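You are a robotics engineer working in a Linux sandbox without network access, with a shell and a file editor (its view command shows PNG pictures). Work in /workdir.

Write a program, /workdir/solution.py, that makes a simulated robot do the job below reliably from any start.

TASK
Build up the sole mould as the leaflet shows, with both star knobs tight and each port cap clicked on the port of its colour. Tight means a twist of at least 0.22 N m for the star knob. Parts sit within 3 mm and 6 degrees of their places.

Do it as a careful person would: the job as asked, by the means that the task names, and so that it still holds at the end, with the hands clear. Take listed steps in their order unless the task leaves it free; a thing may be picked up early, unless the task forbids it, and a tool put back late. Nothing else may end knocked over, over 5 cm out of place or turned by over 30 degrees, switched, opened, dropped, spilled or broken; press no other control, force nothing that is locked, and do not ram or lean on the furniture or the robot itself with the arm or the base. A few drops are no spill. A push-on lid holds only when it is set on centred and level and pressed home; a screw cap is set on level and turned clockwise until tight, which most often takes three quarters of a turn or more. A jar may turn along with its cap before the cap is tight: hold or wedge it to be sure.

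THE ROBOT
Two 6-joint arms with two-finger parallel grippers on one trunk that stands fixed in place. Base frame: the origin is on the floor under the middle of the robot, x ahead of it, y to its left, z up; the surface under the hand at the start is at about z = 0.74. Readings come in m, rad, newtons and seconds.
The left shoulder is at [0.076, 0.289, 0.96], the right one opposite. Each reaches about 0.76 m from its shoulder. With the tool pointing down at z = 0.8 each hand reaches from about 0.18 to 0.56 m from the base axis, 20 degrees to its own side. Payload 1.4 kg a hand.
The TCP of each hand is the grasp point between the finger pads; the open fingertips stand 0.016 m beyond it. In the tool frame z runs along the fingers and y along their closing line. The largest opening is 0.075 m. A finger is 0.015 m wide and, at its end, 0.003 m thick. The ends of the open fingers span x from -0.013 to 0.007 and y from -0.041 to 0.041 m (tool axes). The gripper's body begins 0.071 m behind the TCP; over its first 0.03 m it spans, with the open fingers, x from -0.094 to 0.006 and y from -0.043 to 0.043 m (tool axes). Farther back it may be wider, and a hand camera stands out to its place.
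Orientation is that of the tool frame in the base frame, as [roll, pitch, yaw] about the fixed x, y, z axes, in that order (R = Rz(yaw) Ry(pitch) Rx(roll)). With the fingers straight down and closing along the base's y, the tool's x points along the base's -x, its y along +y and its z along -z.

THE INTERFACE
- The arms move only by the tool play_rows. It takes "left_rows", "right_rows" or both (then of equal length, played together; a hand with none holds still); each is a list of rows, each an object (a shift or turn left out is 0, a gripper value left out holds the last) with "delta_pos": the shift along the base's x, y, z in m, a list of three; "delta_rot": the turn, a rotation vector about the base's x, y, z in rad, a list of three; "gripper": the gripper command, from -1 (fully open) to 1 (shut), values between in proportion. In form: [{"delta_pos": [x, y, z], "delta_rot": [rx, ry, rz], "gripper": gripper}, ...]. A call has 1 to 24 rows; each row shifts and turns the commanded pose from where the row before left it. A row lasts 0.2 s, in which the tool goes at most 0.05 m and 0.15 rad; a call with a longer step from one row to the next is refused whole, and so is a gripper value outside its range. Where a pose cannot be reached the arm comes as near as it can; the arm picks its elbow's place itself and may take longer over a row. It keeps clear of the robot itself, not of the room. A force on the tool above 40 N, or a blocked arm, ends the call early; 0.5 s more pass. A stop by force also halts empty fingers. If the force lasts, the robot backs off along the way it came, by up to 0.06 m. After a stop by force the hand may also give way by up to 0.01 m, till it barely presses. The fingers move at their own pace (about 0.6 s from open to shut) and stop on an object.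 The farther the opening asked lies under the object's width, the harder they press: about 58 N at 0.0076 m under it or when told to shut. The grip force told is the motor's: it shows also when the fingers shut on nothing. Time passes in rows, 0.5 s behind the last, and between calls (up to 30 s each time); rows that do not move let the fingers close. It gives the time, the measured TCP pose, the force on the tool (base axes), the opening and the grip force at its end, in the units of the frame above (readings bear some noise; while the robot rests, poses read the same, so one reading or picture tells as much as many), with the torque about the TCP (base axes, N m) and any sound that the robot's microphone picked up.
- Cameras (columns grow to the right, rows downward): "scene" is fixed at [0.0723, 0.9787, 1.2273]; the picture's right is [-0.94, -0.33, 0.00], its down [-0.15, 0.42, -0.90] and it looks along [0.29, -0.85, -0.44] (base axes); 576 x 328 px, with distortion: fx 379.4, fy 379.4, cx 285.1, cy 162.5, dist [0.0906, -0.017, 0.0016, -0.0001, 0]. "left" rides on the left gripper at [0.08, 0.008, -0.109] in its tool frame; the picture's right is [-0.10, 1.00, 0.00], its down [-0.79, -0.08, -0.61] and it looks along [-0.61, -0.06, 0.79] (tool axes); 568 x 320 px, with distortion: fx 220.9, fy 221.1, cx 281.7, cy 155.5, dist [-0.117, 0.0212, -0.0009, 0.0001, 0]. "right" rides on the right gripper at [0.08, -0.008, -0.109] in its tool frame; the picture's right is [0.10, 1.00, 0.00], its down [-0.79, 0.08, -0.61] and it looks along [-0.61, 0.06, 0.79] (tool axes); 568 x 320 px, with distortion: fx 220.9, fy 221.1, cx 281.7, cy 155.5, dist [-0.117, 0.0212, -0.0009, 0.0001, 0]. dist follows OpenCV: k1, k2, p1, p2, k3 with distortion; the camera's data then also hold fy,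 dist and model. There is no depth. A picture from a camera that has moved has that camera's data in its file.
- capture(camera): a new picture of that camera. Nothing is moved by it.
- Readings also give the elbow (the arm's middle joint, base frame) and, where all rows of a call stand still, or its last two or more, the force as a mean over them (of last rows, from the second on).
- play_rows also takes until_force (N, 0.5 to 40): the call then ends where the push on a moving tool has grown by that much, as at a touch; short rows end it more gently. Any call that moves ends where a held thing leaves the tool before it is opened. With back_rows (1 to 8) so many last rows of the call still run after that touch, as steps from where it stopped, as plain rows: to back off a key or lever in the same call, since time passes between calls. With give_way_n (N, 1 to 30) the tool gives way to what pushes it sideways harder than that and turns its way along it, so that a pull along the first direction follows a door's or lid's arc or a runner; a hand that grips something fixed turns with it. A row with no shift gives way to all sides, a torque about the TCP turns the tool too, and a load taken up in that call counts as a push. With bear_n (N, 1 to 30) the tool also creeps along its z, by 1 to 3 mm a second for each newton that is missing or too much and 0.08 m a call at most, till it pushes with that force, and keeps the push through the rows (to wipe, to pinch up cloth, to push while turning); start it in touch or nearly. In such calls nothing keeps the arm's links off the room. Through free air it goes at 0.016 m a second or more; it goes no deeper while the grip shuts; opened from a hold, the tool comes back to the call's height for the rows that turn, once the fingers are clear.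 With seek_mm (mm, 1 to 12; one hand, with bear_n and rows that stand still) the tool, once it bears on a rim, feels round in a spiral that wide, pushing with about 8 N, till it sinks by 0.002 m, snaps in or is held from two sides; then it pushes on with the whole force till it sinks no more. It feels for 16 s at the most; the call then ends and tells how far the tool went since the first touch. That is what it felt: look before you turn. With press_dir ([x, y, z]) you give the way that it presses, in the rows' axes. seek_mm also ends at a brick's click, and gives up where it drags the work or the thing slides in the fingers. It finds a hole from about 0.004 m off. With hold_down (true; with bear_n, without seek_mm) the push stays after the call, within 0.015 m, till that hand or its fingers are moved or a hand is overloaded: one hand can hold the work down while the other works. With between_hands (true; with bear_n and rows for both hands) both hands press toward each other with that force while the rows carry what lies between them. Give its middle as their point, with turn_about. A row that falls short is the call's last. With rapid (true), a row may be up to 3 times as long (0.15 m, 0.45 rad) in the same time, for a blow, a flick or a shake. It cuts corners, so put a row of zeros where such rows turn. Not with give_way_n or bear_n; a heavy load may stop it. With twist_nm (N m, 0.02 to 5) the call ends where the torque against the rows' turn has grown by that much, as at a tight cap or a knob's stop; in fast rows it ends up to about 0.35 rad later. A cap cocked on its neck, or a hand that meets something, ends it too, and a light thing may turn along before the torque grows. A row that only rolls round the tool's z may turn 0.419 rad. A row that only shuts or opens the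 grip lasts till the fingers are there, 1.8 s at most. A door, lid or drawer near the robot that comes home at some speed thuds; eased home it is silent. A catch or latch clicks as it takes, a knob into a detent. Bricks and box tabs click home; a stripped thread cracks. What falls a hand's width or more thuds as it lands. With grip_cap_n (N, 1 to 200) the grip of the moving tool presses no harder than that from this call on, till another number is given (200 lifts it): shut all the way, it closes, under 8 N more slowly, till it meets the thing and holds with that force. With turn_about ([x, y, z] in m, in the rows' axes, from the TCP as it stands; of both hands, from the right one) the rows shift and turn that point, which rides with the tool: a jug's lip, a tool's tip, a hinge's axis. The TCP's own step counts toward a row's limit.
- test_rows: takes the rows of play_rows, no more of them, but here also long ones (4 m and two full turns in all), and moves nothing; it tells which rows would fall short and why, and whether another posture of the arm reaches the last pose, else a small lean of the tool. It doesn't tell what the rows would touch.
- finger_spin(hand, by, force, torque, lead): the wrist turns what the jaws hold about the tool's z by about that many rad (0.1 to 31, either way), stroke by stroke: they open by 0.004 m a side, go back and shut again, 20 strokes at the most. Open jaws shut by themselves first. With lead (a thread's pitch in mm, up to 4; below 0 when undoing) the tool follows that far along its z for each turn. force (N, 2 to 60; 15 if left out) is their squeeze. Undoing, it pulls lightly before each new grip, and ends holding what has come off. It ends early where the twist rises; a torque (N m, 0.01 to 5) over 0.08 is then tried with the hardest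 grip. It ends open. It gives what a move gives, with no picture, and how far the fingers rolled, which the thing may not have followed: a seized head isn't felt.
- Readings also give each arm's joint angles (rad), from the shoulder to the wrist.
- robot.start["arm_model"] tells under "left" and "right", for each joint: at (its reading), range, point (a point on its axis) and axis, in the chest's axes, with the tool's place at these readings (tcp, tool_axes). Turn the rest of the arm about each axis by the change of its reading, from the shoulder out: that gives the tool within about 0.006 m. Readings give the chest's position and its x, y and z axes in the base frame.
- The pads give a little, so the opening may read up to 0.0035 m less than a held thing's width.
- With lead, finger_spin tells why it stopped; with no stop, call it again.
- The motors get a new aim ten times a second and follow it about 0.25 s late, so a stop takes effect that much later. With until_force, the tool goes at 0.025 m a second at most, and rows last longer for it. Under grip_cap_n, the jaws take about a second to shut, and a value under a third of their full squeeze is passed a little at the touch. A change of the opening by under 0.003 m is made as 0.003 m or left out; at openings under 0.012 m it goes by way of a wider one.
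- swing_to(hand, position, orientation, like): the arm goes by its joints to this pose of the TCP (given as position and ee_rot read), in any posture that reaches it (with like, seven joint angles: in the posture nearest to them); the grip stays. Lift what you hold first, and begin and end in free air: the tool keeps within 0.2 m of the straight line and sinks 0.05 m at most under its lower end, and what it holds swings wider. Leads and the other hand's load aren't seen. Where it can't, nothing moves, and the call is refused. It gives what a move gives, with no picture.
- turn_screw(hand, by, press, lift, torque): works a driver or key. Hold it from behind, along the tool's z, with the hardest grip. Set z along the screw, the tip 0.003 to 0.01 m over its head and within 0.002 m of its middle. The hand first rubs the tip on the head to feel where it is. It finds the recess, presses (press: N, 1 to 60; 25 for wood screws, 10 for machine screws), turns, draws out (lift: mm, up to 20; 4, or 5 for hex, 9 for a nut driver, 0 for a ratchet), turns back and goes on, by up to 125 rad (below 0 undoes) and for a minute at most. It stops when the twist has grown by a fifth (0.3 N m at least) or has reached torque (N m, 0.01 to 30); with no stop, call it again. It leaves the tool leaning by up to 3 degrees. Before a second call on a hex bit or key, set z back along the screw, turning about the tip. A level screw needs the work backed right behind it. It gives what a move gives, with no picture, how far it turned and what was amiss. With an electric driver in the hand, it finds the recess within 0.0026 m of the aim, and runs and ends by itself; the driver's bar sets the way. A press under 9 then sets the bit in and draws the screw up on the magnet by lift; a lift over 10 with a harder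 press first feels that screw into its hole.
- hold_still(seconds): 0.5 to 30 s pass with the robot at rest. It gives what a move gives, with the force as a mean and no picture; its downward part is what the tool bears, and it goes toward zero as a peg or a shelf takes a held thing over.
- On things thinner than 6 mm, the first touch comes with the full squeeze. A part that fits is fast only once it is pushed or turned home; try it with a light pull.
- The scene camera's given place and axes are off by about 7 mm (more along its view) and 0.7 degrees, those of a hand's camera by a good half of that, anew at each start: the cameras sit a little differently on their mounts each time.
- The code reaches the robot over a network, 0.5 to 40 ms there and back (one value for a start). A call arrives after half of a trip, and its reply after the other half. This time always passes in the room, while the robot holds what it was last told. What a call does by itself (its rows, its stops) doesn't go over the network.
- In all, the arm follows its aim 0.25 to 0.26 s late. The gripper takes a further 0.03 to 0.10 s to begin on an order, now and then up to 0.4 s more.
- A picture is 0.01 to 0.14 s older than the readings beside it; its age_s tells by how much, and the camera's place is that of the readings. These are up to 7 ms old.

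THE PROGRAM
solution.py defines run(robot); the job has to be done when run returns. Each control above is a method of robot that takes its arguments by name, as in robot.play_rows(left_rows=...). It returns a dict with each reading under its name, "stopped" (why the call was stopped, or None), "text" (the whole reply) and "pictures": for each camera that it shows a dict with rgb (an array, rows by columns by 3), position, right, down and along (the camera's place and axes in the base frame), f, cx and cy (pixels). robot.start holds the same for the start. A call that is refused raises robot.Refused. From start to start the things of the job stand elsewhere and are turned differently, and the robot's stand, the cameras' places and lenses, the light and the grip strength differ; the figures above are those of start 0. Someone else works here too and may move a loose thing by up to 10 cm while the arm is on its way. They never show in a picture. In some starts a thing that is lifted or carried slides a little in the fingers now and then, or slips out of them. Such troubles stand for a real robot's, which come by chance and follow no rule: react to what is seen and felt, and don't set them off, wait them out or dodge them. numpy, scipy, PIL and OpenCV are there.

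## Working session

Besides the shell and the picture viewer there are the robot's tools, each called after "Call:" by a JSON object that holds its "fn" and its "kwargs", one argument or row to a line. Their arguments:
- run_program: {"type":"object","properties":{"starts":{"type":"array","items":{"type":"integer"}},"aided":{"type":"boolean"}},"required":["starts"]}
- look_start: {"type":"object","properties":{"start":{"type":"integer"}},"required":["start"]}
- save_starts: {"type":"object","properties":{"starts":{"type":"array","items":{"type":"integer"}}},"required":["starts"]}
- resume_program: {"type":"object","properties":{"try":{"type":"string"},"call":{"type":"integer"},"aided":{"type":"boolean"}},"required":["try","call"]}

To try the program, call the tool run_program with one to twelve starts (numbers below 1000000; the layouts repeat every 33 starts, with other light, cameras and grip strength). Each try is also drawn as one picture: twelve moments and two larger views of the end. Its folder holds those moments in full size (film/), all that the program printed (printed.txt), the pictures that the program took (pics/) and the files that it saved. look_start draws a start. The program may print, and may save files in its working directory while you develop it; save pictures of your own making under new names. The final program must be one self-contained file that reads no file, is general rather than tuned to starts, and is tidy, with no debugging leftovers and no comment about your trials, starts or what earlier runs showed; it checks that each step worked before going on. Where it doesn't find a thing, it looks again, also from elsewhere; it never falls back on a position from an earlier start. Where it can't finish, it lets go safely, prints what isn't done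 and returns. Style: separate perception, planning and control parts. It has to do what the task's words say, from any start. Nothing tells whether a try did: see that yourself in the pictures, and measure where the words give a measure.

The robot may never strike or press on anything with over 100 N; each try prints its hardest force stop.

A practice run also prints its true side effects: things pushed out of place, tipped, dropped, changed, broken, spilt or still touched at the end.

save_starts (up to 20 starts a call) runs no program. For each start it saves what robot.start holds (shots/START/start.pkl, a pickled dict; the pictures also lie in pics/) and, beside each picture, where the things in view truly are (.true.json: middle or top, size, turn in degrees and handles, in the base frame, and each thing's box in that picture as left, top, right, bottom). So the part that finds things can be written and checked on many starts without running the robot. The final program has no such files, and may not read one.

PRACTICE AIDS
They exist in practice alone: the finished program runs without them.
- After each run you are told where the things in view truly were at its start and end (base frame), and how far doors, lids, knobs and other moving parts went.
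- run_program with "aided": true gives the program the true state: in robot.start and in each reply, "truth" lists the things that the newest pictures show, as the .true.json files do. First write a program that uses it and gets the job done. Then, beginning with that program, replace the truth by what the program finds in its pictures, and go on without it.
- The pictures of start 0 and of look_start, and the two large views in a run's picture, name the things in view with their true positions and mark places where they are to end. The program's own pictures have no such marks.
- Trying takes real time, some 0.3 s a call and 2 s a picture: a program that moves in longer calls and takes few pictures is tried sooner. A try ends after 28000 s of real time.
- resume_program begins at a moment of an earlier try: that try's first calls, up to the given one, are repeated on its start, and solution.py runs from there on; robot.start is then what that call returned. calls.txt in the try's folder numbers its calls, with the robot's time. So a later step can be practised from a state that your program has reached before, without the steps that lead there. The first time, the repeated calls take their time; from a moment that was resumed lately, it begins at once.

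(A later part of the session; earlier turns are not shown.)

```bash
cd /workdir; cat src/c_mould.py src/d_vision.py
```

```text
BASE_HEIGHT, BOARD_HEIGHT = 22, 8
SOLE = np.array([(26.9, 28.8), (15.2, 27.4), (3.5, 25.7), (-8.2, 23.9), (-20, 22.9), (-31.8, 22.7), (-43.6, 22.3),
                 (-55.4, 21.1), (-66.3, 16.8), (-73.6, 7.8), (-74.8, -3.9), (-69.5, -14.2), (-59.4, -20.2),
                 (-47.8, -22.2), (-36, -22.9), (-24.2, -23.7), (-12.4, -24.7), (-.7, -26), (11.1, -27.6),
                 (22.8, -28.6), (34.6, -28.2), (46.3, -26.1), (57.3, -21.8), (66.7, -14.8), (73.3, -5),
                 (75.5, 6.5), (71.3, 17.3), (61.8, 24.1), (50.5, 27.4), (38.7, 28.8)])
PIN_HOLES = [(x, y) for x in (-80, 80) for y in (-42, 42)]
STUDS = [(-113, 0), (113, 0)]
PORTS = {'red': (-118, -56), 'blue': (118, -56)}
DOWELS = [(-62, 0), (-40, 0), (-18, 0), (12, 0), (34, 3), (60, 3)]
RACK_PINS, RACK_SPRUE, RACK_HEIGHT = [(115, y) for y in (100, 58, 16, -26)], (115, -85), 14


def smooth(outline, n):
    spline = CubicSpline(np.arange(len(outline) + 1), np.vstack([outline, outline[:1]]), bc_type='periodic')
    return spline(np.arange(n) * len(outline) / n)


def base_shape():
    """The mould base; its origin is the middle of its top, x runs from heel to toe."""
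    shape = Shape().prism(box(-135, 135, -75, 75), -20, 0, 6, crease=False).rim(smooth(SOLE, 90), .3, 99)
    for x, y in PIN_HOLES:
        shape.hole(x, y, 5.33, 0)
    for x, y in PORTS.values():
        shape.rim(circle(x, y, 13.72), .45, 99).block(circle(x, y, 4.8, 8), 0, 14)
    for x, y in STUDS:
        shape.block(circle(x, y, 4.3, 8), 0, 48)
    for x, y in DOWELS:
        shape.block(circle(x, y, 3.3, 6), 0, 9)
    return shape


def board_shape(depth, width):
    return Shape().prism(box(-depth / 2, depth / 2, -width / 2, width / 2), -BOARD_HEIGHT, 0, 8, crease=False)


def sole_outline(grown):
    points = smooth(SOLE, 400)
    return points + grown * unit(np.roll(points, -1, 0) - np.roll(points, 1, 0))[:, ::-1] * (1, -1)


def sole_side(side):
    """One long side of the inserts' outline, from heel to toe."""
    points = sole_outline(-.2)
    points = np.roll(points, -points[:, 0].argmin(), 0)
    tip = points[:, 0].argmax()
    return points[:tip + 1] if side < 0 else np.vstack([points[tip:], points[:1]])[::-1]


def resampled(line, step):
    lengths = np.r_[0, np.cumsum(norm(np.diff(line, axis=0)))]
    at = np.linspace(0, lengths[-1], max(2, round(lengths[-1] / step) + 1))
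    return np.c_[np.interp(at, lengths, line[:, 0]), np.interp(at, lengths, line[:, 1])]


def insert_shape(x0, x1, holes):
    """The piece of the sole between two cuts, centred between them."""
    sides = [sole_side(side) for side in (-1, 1)]
    sides = [np.c_[x, np.interp(x, *s.T)] for s in sides for x in [np.linspace(max(x0, s[0, 0]), min(x1, s[-1, 0]), 300)]]
    middle = np.array([(x0 + x1) / 2, 0])
    fine, coarse = (np.vstack([resampled(sides[0], step), resampled(sides[1], step)[::-1]]) - middle for step in (3, 14))
    fine = fine[norm(fine - np.roll(fine, 1, 0)) > .1]
    shape = Shape().rim(fine, 12, 3).rim(fine, 0, 3, -1).block(coarse, 0, 12)
    for x, y, radius in holes:
        shape.hole(x - middle[0], y, radius, 12).hole(x - middle[0], y, radius, 0, -1)
    return shape


def ring_shape(side):
    """The side ring on the base's -y or +y side; its origin lies midway between its holes."""
    points = sole_outline(.9)
    points = np.roll(points, -np.argmax(points[:, 1] * side < 0), 0)
    curve = resampled(points[points[:, 1] * side > .25], 4)[::-1]
    outline = np.vstack([curve, np.array([(95, .25), (95, 55), (-95, 55), (-95, .25)]) * side]) - (0, 42 * side)
    shape = Shape().rim(outline, 24, 4).rim(outline, 0, 8, -1)
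    steps = np.vstack([(-95 * side, .25 * side), resampled(curve, 16), (95 * side, .25 * side)]) - (0, 42 * side)
    for a, b in zip(steps, steps[1:]):
        shape.block([a, b, (b[0], 13 * side), (a[0], 13 * side)], 0, 24)
    for x in (-80, 80):
        shape.hole(x, 0, 5.5, 24)
    return shape


def plate_shape():
    """The core plate; its origin is the middle of the face that rests on the rings."""
    half = np.array([(95, -55), (95, -15), (127, -15), (127, 15), (95, 15), (95, 55)])
    shape = Shape().rim(np.vstack([half, -half]), 8, 6).rim(np.vstack([half, -half]), 0, 12, -1)
    shape.block(box(-95, 95, -55, 55), 0, 8).block(box(-127, 127, -15, 15), 0, 8).block(SOLE[::3] * .9, -8, 0)
    for x, y, radius in [(*p, 5.5) for p in PIN_HOLES] + [(*p, 4.6) for p in STUDS] + [(50, 0, 6.3)]:
        shape.hole(x, y, radius, 8)
    shape.prism(box(-39.5, 21, -7.7, 7.7), 21.2, 35, 3, crease=False)
    return shape.block(box(-39, -29, -5, 5), 8, 21).block(box(9, 19, -5, 5), 8, 21)


def knob_shape():
    shape, arc = Shape().cylinder(9, 0, 11, (.5, .5)), np.linspace(-75, 75, 6) * DEG
    centres = circle(0, 0, 10, 5)
    outline = np.array([c + 8.15 * np.array([np.cos(k * 72 * DEG + a), np.sin(k * 72 * DEG + a)])
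                        for k, c in enumerate(centres) for a in arc])
    shape.rim(outline, 24.4, 99, 1, False).rim(outline, 11.6, 99, -1, False)
    for centre in centres:
        shape.barrels.append(np.r_[centre, 8, 11.6, 24.4] * MM)
        shape.block(circle(*centre, 8, 8), 11, 25)
    return shape.block(centres, 11, 25).hole(0, 0, 4, 0, -1)


def leaflet_shape():
    """The leaflet on its stand, as steps; its origin is the middle of its lower edge."""
    shape = Shape()
    for k in range(15):
        shape.block(box(10 * k - 4, 170, -216, 216), 0, 20 * k + 22)
    return shape


class Kind:
    """What the parts of one kind have in common.

    symmetry: how many turns about its z axis look alike (0: round). rests: the pitches, in degrees,
    at which it can lie on a level surface. grips: across which faces it is held, as middle, turn of the
    closing line from its y axis, and width. leeway: how far it may lean when it is let go and still right itself.
    props: how high above the surface it may lie. ends: the heights of the end with a spot in its middle and of
    the plain end, and a radius outside that spot. painted: which of its solids have the paint.
    """

    def __init__(self, shape, paint, symmetry, rests, grips, mass=0., leeway=0, props=(0,), ends=None, slotted=False,
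                 painted=slice(None)):
        self.shape, self.paint, self.symmetry, self.mass = shape, paint, symmetry, mass
        self.leeway, self.props, self.ends, self.slotted = leeway * DEG, np.array(props) * MM, ends, slotted
        self.rests = np.array(rests) * DEG
        self.grips = [(shift(*np.array(middle) * MM) @ turn(2, yaw * DEG), width * MM) for middle, yaw, width in grips]
        self.corners = np.vstack(shape.corners)
        self.middle = (self.corners.min(0) + self.corners.max(0)) / 2
        self.radius = norm(self.corners - self.middle).max()
        self.body = np.vstack([.7 * corners + .3 * corners.mean(0) for corners in shape.corners[painted]])

    def accepts(self, find, margin=0.):
        return find.paint > .4 and find.share > (.78 if self.paint == 'metal' else .48) + margin

    def resting(self, x, y, level, yaw, pitch):
        """Its pose when it lies with its middle over a point."""
        R = turn(2, yaw) @ turn(1, -pitch)
        middle = apply(R, self.middle)
        return shift(x - middle[0], y - middle[1], level - apply(R, self.corners)[:, 2].min()) @ R

    def yaws(self, pitch, step):
        """The turns about the vertical that look different at that pitch."""
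        repeats = self.symmetry if abs(np.sin(pitch)) < .1 else 1
        return np.arange(0, 2 * np.pi / repeats - 1e-6, step) if repeats else [0.]


def round_grips(width, *heights):
    return [((0, 0, z), 0, width) for z in heights]


def cap_kind(colour):
    shape = Shape().cylinder(8.85, 0, 23.2, upper=(.6, .6)).hole(0, 0, 4.85, 0, -1)
    return Kind(shape, colour, 0, (0, 90, 180), round_grips(17.7, 13, 17), leeway=18, ends=(0, 23.2, 6.8))


KINDS = {
    'heel': Kind(insert_shape(-76.5, -28.5, [(-62, 0, 3.4), (-40, 0, 3.4)]), 'metal', 1, (0,), [((9, 0, 7), 0, 44.5)], slotted=True),
    'waist': Kind(insert_shape(-27.5, 21.5, [(-18, 0, 3.4), (-3, 0, 7.35), (12, 0, 3.4)]), 'metal', 1, (0,),
                  [((0, -.3, 7), 0, 52)], slotted=True),
    'toe': Kind(insert_shape(22.5, 76.5, [(34, 3, 3.4), (60, 3, 3.4)]), 'metal', 1, (0,), [((-13, .4, 7), 0, 57)], slotted=True),
    'vent': Kind(Shape().cylinder(6.95, 0, 13.2, (1, 1), (.5, .5)).rim(circle(0, 0, 3.6, 10), 13.2, 99), 'brass', 0, (0, 90, 180),
                 round_grips(13.8, 7, 10), leeway=22, ends=(13.2, 0, 5.2)),
    'pin': Kind(Shape().cylinder(5, 0, 58, (1.3, 2), (1.5, 3)), 'steel', 0, (0, 90), round_grips(10, 34, 44)),
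    'outer ring': Kind(ring_shape(-1), 'metal', 1, (0,), [((0, 1.7, 19), 0, 29.5)], mass=.45),
    'inner ring': Kind(ring_shape(1), 'metal', 1, (0,), [((0, -2, 19), 0, 30)], mass=.45),
    'plate': Kind(plate_shape(), 'metal', 1, (0,), [((0, 0, 28), 0, 15.6)], mass=.6, painted=slice(2), props=(5, 0)),
    'sprue': Kind(Shape().cylinder(5.9, 0, 8, (1.8, 1.8)).cylinder(12, 8, 22).hole(0, 0, 7, 22), 'brass', 0, (0, 90, 180),
                  round_grips(24, 15), leeway=8),
    'collar': Kind(Shape().cylinder(11.9, 0, 8).hole(0, 0, 4.65, 8).hole(0, 0, 4.65, 0, -1), 'slate', 0, (0, 90),
                   round_grips(24, 5), leeway=30),
    'knob': Kind(knob_shape(), 'black', 5, (0, 58, 90, 180), [((.95, 0, 18), 90, 34.1), ((0, 0, 18), 0, 35)],
                 leeway=12, painted=slice(1, None)),
    'red cap': cap_kind('red'),
    'blue cap': cap_kind('blue'),
}
LEAFLET = leaflet_shape()
LANDMARKS = {
    'base': base_shape(),
    'parts board': board_shape(300, 260).block(box(99.5, 131.5, -120, 120), 0, RACK_HEIGHT),
    'plates board': board_shape(310, 270),
}

# The leaflet's steps: the kind of part, its seat on the base, and how far above the seat it first touches.
Step = namedtuple('Step', 'kind seat entry release')
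STEPS = [Step(kind, shift(*np.array(seat) * MM), entry * MM, 6.5 * MM * (kind == 'vent')) for kind, seat, entry in [
    ('heel', (-52.5, 0, 0), 9), ('waist', (-3, 0, 0), 12), ('toe', (49.5, 0, 0), 12), ('vent', (-3, 0, 0), 12),
    *[('pin', (*hole, -16), 16) for hole in PIN_HOLES],
    ('outer ring', (0, -42, 0), 42), ('inner ring', (0, 42, 0), 42), ('plate', (0, 0, 24), 24), ('sprue', (50, 0, 24), 8),
    *[('collar', (*stud, 32), 16) for stud in STUDS], *[('knob', (*stud, 40), 8) for stud in STUDS],
    ('red cap', (*PORTS['red'], 0), 14), ('blue cap', (*PORTS['blue'], 0), 14)]]


# ======================================================================================
# Perception
# ======================================================================================

class View:
    """One picture of a hand camera, with the arm's readings at that moment."""
    LIGHT = np.linspace(0, 1, 256, dtype=np.float32) ** 2.2

    def __init__(self, picture, hand, reading, width, load=0.):
        self.rgb = np.ascontiguousarray(picture['rgb'][..., :3])
        self.focal = np.array([picture['f'], picture['fy']])
        self.centre = np.array([picture['cx'], picture['cy']])
        self.lens = np.array(picture['dist'], float)
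        self.size = np.array(self.rgb.shape[1::-1])
        self.hand, self.reading, self.width, self.load = hand, reading, width, load
        self.tool = self.camera = None      # calibrated poses
        self.blockers = Solids([])
        self.white = None                   # the table's colour
        self.base = None                    # the base's pose as this picture alone shows it

    def pixels(self, points):
        """Where points given in the camera's frame appear."""
        x, y = np.moveaxis(np.clip(points[..., :2] / np.maximum(points[..., 2:], MM), -2, 2), -1, 0)
        k1, k2, p1, p2, k3 = self.lens
        r2 = x * x + y * y
        gain = 1 + r2 * (k1 + r2 * (k2 + r2 * k3))
        return np.stack([x * gain + 2 * p1 * x * y + p2 * (r2 + 2 * x * x),
                         y * gain + p1 * (r2 + 2 * y * y) + 2 * p2 * x * y], -1) * self.focal + self.centre

    def project(self, points):
        return self.pixels(apply(inv(self.camera), points))

    def rays(self, pixels):
        """The viewing directions of pixels, in the base frame."""
        K = np.array([[self.focal[0], 0, self.centre[0]], [0, self.focal[1], self.centre[1]], [0, 0, 1]])
        xy = cv2.undistortPointsIter(np.array(pixels, float).reshape(-1, 1, 2), K, self.lens, None, None,
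                                     (3, 30, 1e-7)).reshape(-1, 2)
        return np.c_[xy, np.ones(len(xy))] @ self.camera[:3, :3].T

    def on_plane(self, pixels, z):
        rays, eye = self.rays(pixels), self.camera[:3, 3]
        return eye + rays * (z - eye[2]) / np.minimum(rays[:, 2:], -1e-3)

    def inside(self, pixels, border=3):
        return ((pixels > border) & (pixels < self.size - 1 - border)).all(-1)

    def shows(self, points, surroundings=Solids([])):
        seen = apply(inv(self.camera), points)
        shown = self.inside(self.pixels(seen)) & (seen[:, 2] > np.maximum(.03, .4 * norm(seen)))
        shown[shown] = ~surroundings.hide(points[shown], self.camera[:3, 3])
        return shown

    def crop(self, pixels, border):
        """The part of the picture round some pixels, and its corner."""
        x, y, width, height = cv2.boundingRect(np.float32(pixels.reshape(-1, 2)))
        low = np.clip((x - border, y - border), 0, self.size - 8).astype(int)
        high = np.clip((x + width + border, y + height + border), low + 8, self.size).astype(int)
        return self.rgb[low[1]:high[1], low[0]:high[0]], low

    def colours(self, pixels):
        """The colours at some pixels, relative to the table's."""
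        return self.sample(self.rgb, pixels[None])[0] / self.white if len(pixels) else np.zeros((0, 3))

    def gripper_mask(self):
        mask = np.zeros(self.rgb.shape[:2], np.uint8)
        for corners in gripper_shape(self.width).corners:
            cv2.fillConvexPoly(mask, cv2.convexHull(self.project(apply(self.tool, corners)).astype(np.int32)), 1)
        return cv2.dilate(mask, np.ones((7, 7)))

    def look_at(self, points):
        """The colours at a grid of level points, and how well each is seen (0: not at all)."""
        pixels, away = self.project(points), self.camera[:3, 3] - points
        free = self.inside(pixels, 1) & (self.sample(self.gripper_mask(), pixels, cv2.INTER_NEAREST) == 0)
        free &= -away @ self.camera[:3, 2] > .4 * norm(away)
        return self.sample(self.rgb, pixels).astype(np.float32), free * away[..., 2] ** 3 / norm(away) ** 5

    @staticmethod
    def sample(image, pixels, method=cv2.INTER_LINEAR):
        return cv2.remap(image, pixels.astype(np.float32), None, method, borderMode=cv2.BORDER_REPLICATE)


class Edges:
    """A shape's edges in one view, each paired with the best contrast step across it."""

    def __init__(self, view, shape, T, blockers):
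        body = inv(view.camera) @ T
        points, tangents = shape.outline(inv(body)[:3, 3])
        keep = view.shows(apply(T, points), blockers)
        self.view, self.points, seen = view, points[keep], apply(body, points[keep])
        self.pixels = view.pixels(seen)
        slopes = np.stack([view.pixels(seen + e) - self.pixels for e in np.eye(3) * 1e-5], -1) / 1e-5
        ways = unit(np.einsum('nij,nj->ni', slopes, tangents[keep] @ body[:3, :3].T))
        self.normals = ways[:, ::-1] * (1, -1)
        self.gains = np.einsum('ni,nij->nj', self.normals, slopes) * seen[:, 2:]
        self.slopes = slopes @ body[:3, :3]
        self.offsets, self.strength = np.zeros((2, len(seen)))

    def agreement(self, twists, blur):
        """For each small displacement of the shape, how many of its edges meet like edges in the picture."""
        if not len(self.points):
            return np.zeros(len(twists))
        thin = 1 + len(self.points) // 150
        slopes, points = self.slopes[::thin], self.points[::thin]
        slopes = np.dstack([slopes, np.cross(points[:, None], slopes)]).astype(np.float32)
        pixels = np.float32(self.pixels[::thin]) + np.tensordot(np.float32(twists), slopes, (1, 2))
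        image, corner = self.view.crop(pixels, 3 * blur + 3)
        field = View.sample(edge_field(image, blur), pixels - np.float32(corner))
        return thin * np.tensordot(field, np.float32(doubled(self.normals[::thin])), 2)

    def pair(self, reach):
        """Looks for the contrast steps within so many pixels."""
        if not len(self.points):
            return self
        ways, steps = self.normals[:, ::-1] * (-1, 1), np.arange(-reach - 1.5, reach + 1.6, .5)
        lines = self.pixels[:, None] + steps[:, None] * self.normals[:, None]
        image, corner = self.view.crop(lines, 4)
        light = cv2.LUT(image, View.LIGHT)
        profile = sum(View.sample(light, lines - corner + k * ways[:, None], cv2.INTER_CUBIC) for k in (-1, 0, 1)) / 3
        slope, steps = norm(profile[:, 2:] - profile[:, :-2]), steps[1:-1]
        contrast = 75 * slope / np.sqrt(abs(profile[:, 1:-1].mean(2)) + .004)
        peak = (slope[:, 1:-1] >= slope[:, 2:]) & (slope[:, 1:-1] >= slope[:, :-2])
        score = peak * contrast[:, 1:-1] * np.exp(-.5 * (steps[1:-1] / (.7 * reach)) ** 2)
        rows, best = np.arange(len(score)), score.argmax(1) + 1
        a, b, c = (slope[rows, best + k] for k in (-1, 0, 1))
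        self.offsets = steps[best] + .25 * np.clip((a - c) / np.minimum(a - 2 * b + c, -1e-9), -1, 1)
        self.strength = contrast[rows, best] * peak[rows, best - 1]
        return self

    def misses(self, T):
        """How far each edge lies from its contrast step, in pixels, and how the pose changes that."""
        body = inv(self.view.camera) @ T
        seen = apply(body, self.points)
        pull = self.gains @ body[:3, :3] / seen[:, 2:]
        return (self.gains * seen).sum(1) / seen[:, 2] - self.offsets, np.c_[pull, np.cross(self.points, pull)]

    def equations(self, T, scale):
        miss, J = self.misses(T)
        weight = np.clip(self.strength / 4 - .5, 0, 1) / (1 + (miss / scale) ** 2) ** 2 / max(scale, .5) ** 2
        return J.T @ (weight[:, None] * J), J.T @ (weight * miss)

    def hits(self, T):
        return (abs(self.misses(T)[0]) < .6) & (self.strength > 4)


def edge_field(image, blur):
    """Edge directions as doubled angles, of length near 1 wherever there is clear contrast."""
    image = cv2.GaussianBlur(image.astype(np.float32), (0, 0), .7)
    gx, gy = (cv2.Sobel(image, cv2.CV_32F, *order) / 8 for order in ((1, 0), (0, 1)))
    xx, yy, xy = (gx * gx).mean(2), (gy * gy).mean(2), (gx * gy).mean(2)
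    field = np.dstack([xx - yy, 2 * xy]) / (xx + yy + 30)[..., None]
    return cv2.GaussianBlur(field, (0, 0), blur)


def doubled(normals):
    x, y = normals.T
    return np.c_[x * x - y * y, 2 * x * y]


def search_pose(views, shape, T, doubt, surroundings=Solids([]), blurs=(4, 3, 2, 1.5, 1), own_gripper=True):
    """Narrows a widely uncertain pose down by scoring random poses against the pictures' edges."""
    random = np.random.default_rng(0)
    for blur in blurs:
        twists = random.multivariate_normal(np.zeros(6), doubt, 3000 if blur == blurs[0] else 1000)
        twists[0] = 0
        score = sum(Edges(v, shape, T, v.blockers + surroundings if own_gripper else surroundings).agreement(twists, blur)
                    for v in views)
        best = twists[np.argsort(-score, kind='stable')[:12]]
        T, doubt = T @ from_twist(best[0]), (best - best[0]).T @ (best - best[0]) / 12 + doubt / 25
    return T


class TopView:
    """A level plane as seen from straight above, in several views. Colours are relative to the table's."""

    def __init__(self, views, region, z, step):
        x0, x1, y0, y1 = region
        self.corner, self.step = np.array([x0, y0, z]), step
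        self.points = np.dstack(np.meshgrid(np.arange(x0, x1, step), np.arange(y0, y1, step), z))
        looks = [(np.uint8(colour), np.float32(quality)) for colour, quality in (v.look_at(self.points) for v in views)]
        best = np.max([quality for _, quality in looks], 0)
        self.seen, self.layers = best > 0, []
        for view, (colour, quality) in zip(views, looks):
            weight = cv2.erode(quality * (quality > .25 * best), np.ones((3, 3)))
            x, y, width, height = cv2.boundingRect(np.uint8(weight > 0))
            if min(width, height) > 4:
                window = np.s_[y:y + height, x:x + width]
                self.layers.append((window, colour[window].copy(), np.float32(view.white), weight[window][..., None].copy()))

    def mean(self, measure, channels=1):
        """The mean over the views of something that is measured in a colour picture."""
        total, weights = np.zeros((*self.seen.shape, channels), np.float32), np.full((*self.seen.shape, 1), 1e-9, np.float32)
        for window, colour, white, weight in self.layers:
            total[window] += weight * np.atleast_3d(measure(colour / white))
            weights[window] += weight
        return total / weights

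    def match(self, channels, template, yaws):
        """Best score and its yaw at each place. template(yaw) gives points and their channel weights."""
        best, best_yaw = np.full(self.seen.shape, -np.inf), np.zeros(self.seen.shape)
        for yaw in yaws:
            points, weights = template(yaw)
            cells = np.round(points[:, :2] / self.step).astype(int)
            half = abs(cells).max(0)
            kernel = np.zeros((2 * half[1] + 1, 2 * half[0] + 1, weights.shape[1]), np.float32)
            np.add.at(kernel, tuple((cells + half).T[::-1]), weights)
            score = sum(cv2.filter2D(np.float32(channels[..., k]), -1, kernel[..., k], borderType=cv2.BORDER_CONSTANT)
                        for k in range(weights.shape[1]))
            best_yaw[score > best], best = yaw, np.maximum(best, score)
        return best, best_yaw

    def peaks(self, score, yaw, count, apart):
        """The best few matches as (score, pose)."""
        found, score = [], score.copy()
        for _ in range(count):
            cell = np.unravel_index(score.argmax(), score.shape)
            found.append((score[cell], flat(*self.points[cell], yaw[cell])))
            score[norm(self.points - self.points[cell]) < apart] = -np.inf
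        return found


Fit = namedtuple('Fit', 'pose information hits edges')
PICTURE_NOISE = spread(.3, .08)


def fit_pose(views, shape, T, doubt, surroundings=Solids([]), reaches=(4, 3, 2, 1.5), own_gripper=True):
    """Refines a shape's pose from its edges. With several views each camera may be a little off."""
    start, prior = T, np.linalg.inv(doubt)
    slack = [np.zeros(6) for _ in views]
    for reach in reaches:
        matches = [Edges(v, shape, T @ from_twist(s), v.blockers + surroundings if own_gripper else surroundings).pair(reach)
                   for v, s in zip(views, slack)]
        for _ in range(3):
            information, pull, parts = np.zeros((6, 6)), np.zeros(6), []
            for match, s in zip(matches, slack):
                H, b = match.equations(T @ from_twist(s), .3 * reach)
                A = adjoint(inv(T) @ match.view.tool)
                noise = A @ PICTURE_NOISE @ A.T * (len(views) > 1)
                damping = np.linalg.inv(np.eye(6) + H @ noise)
                parts.append((noise, damping @ H, damping @ (b - H @ s)))
                information, pull = information + parts[-1][1], pull + parts[-1][2]
            step = -np.linalg.solve(information + prior, pull + prior @ to_twist(inv(start) @ T))
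            slack = [-noise @ (b + H @ step) for noise, H, b in parts]
            T = T @ from_twist(step)
    hits = [m.hits(T @ from_twist(s)) for m, s in zip(matches, slack)]
    return Fit(T, information, sum(h.sum() for h in hits), sum(len(h) for h in hits))


class Calibration:
    """Where the arms and their cameras truly are, found from pictures of the landmarks.

    Per arm it estimates six joint offsets, the arm's mounting, the camera's mounting and the
    joints' sag per torque; per landmark its place on the table.
    """
    ARM_DOUBT = np.r_[[.05] * 6, [.012] * 3, [.025] * 3, [.004] * 3, [.008] * 3, 1e-5, .002, .003, .008, .008, 1e-5]
    MARK_DOUBT = np.array([.015, .015, .05])
    MARKS = ('base', 'parts board', 'plates board')

    def __init__(self, linkages, mounts):
        self.linkages, self.mounts = linkages, mounts
        self.doubt = np.r_[self.ARM_DOUBT, self.ARM_DOUBT, np.tile(self.MARK_DOUBT, len(self.MARKS))]
        self.values = np.zeros(len(self.doubt))
        self.covariance = np.diag(self.doubt ** 2)
        self.prior = self.values, np.diag(self.doubt ** -2)
        self.marks, self.sightings = {}, []

    def columns(self, name):
        first = 24 * HANDS.index(name) if name in HANDS else 48 + 3 * self.MARKS.index(name)
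        return slice(first, first + (24 if name in HANDS else 3))

    def mark(self, name):
        x, y, yaw = self.values[self.columns(name)]
        return self.marks[name] @ flat(x, y, 0, yaw)

    def mount(self, hand):
        """The camera's pose in the tool frame."""
        return self.mounts[hand] @ from_twist(self.values[self.columns(hand)][12:18])

    def stand(self, hand):
        origin = shift(*self.linkages[hand].origin)
        return origin @ from_twist(self.values[self.columns(hand)][6:12]) @ inv(origin)

    def true_frames(self, hand, q, torque):
        x, stand = self.values[self.columns(hand)], self.stand(hand)
        return [stand @ F for F in self.linkages[hand].frames(q + x[:6] + x[18:] * torque)]

    def tool(self, hand, q, load=0.):
        return self.true_frames(hand, q, self.linkages[hand].gravity(q, load))[-1]

    def angles(self, hand, T, load=None):
        """The joint readings at which the tool truly has pose T. With no load given, the sag is left out."""
        linkage, x = self.linkages[hand], self.values[self.columns(hand)]
        q = linkage.angles(inv(self.stand(hand)) @ T) - x[:6]
        return q if load is None else q - x[18:] * linkage.gravity(q, load)

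    def locate(self, view):
        view.tool = self.tool(view.hand, view.reading, view.load)
        view.camera = view.tool @ self.mount(view.hand)
        view.blockers = gripper_shape(view.width).solids.placed(view.tool, 1.5 * MM)

    def predict(self, hand, q, torque, name):
        """A landmark's pose in the camera frame, its slope by the estimates, and its noise."""
        J, own = np.zeros((6, len(self.values))), self.columns(hand)
        if name == 'fingers':
            J[:, own][:, 12:18] = -adjoint(self.mount(hand))
            return inv(self.mount(hand)), J, spread(.1, .05)
        linkage, frames, mark = self.linkages[hand], self.true_frames(hand, q, torque), self.mark(name)
        camera, joints = frames[-1] @ self.mount(hand), linkage.twists(frames)
        J[:, own] = -adjoint(inv(mark)) @ np.c_[joints, adjoint(shift(*linkage.origin)), adjoint(camera), joints * torque]
        J[:, self.columns(name)] = np.eye(6)[:, [0, 1, 5]]
        A = adjoint(inv(mark) @ frames[-1])
        return inv(camera) @ mark, J, A @ PICTURE_NOISE @ A.T

    def doubt_of(self, view, name):
        """The covariance of a landmark's pose as this view should show it."""
        _, J, noise = self.predict(view.hand, view.reading, self.linkages[view.hand].gravity(view.reading, view.load), name)
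        return J @ self.covariance @ J.T + noise

    def add(self, view, name, fit):
        torque = self.linkages[view.hand].gravity(view.reading, view.load)
        self.sightings.append((view.hand, view.reading, torque, name, inv(view.camera) @ fit.pose, fit.information))

    def solve(self, rounds=2, robust=True):
        for _ in range(rounds):
            H = self.prior[1]
            b = H @ (self.values - self.prior[0])
            for hand, q, torque, name, seen, information in self.sightings:
                expected, J, noise = self.predict(hand, q, torque, name)
                miss = to_twist(inv(seen) @ expected)
                W = np.linalg.solve(np.eye(6) + information @ noise, information)
                W = W / (1 + robust * (miss @ W @ miss) / 20)
                H, b = H + J.T @ W @ J, b + J.T @ W @ miss
            self.covariance = np.linalg.inv(H)
            self.values = self.values - self.covariance @ b

    def carry_on(self, drift):
        """Folds all sightings into the prior, and lets the estimates drift by that share of their first doubt."""
        self.covariance = self.covariance + np.diag((drift * self.doubt) ** 2)
        self.prior, self.sightings = (self.values, np.linalg.inv(self.covariance)), []
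```

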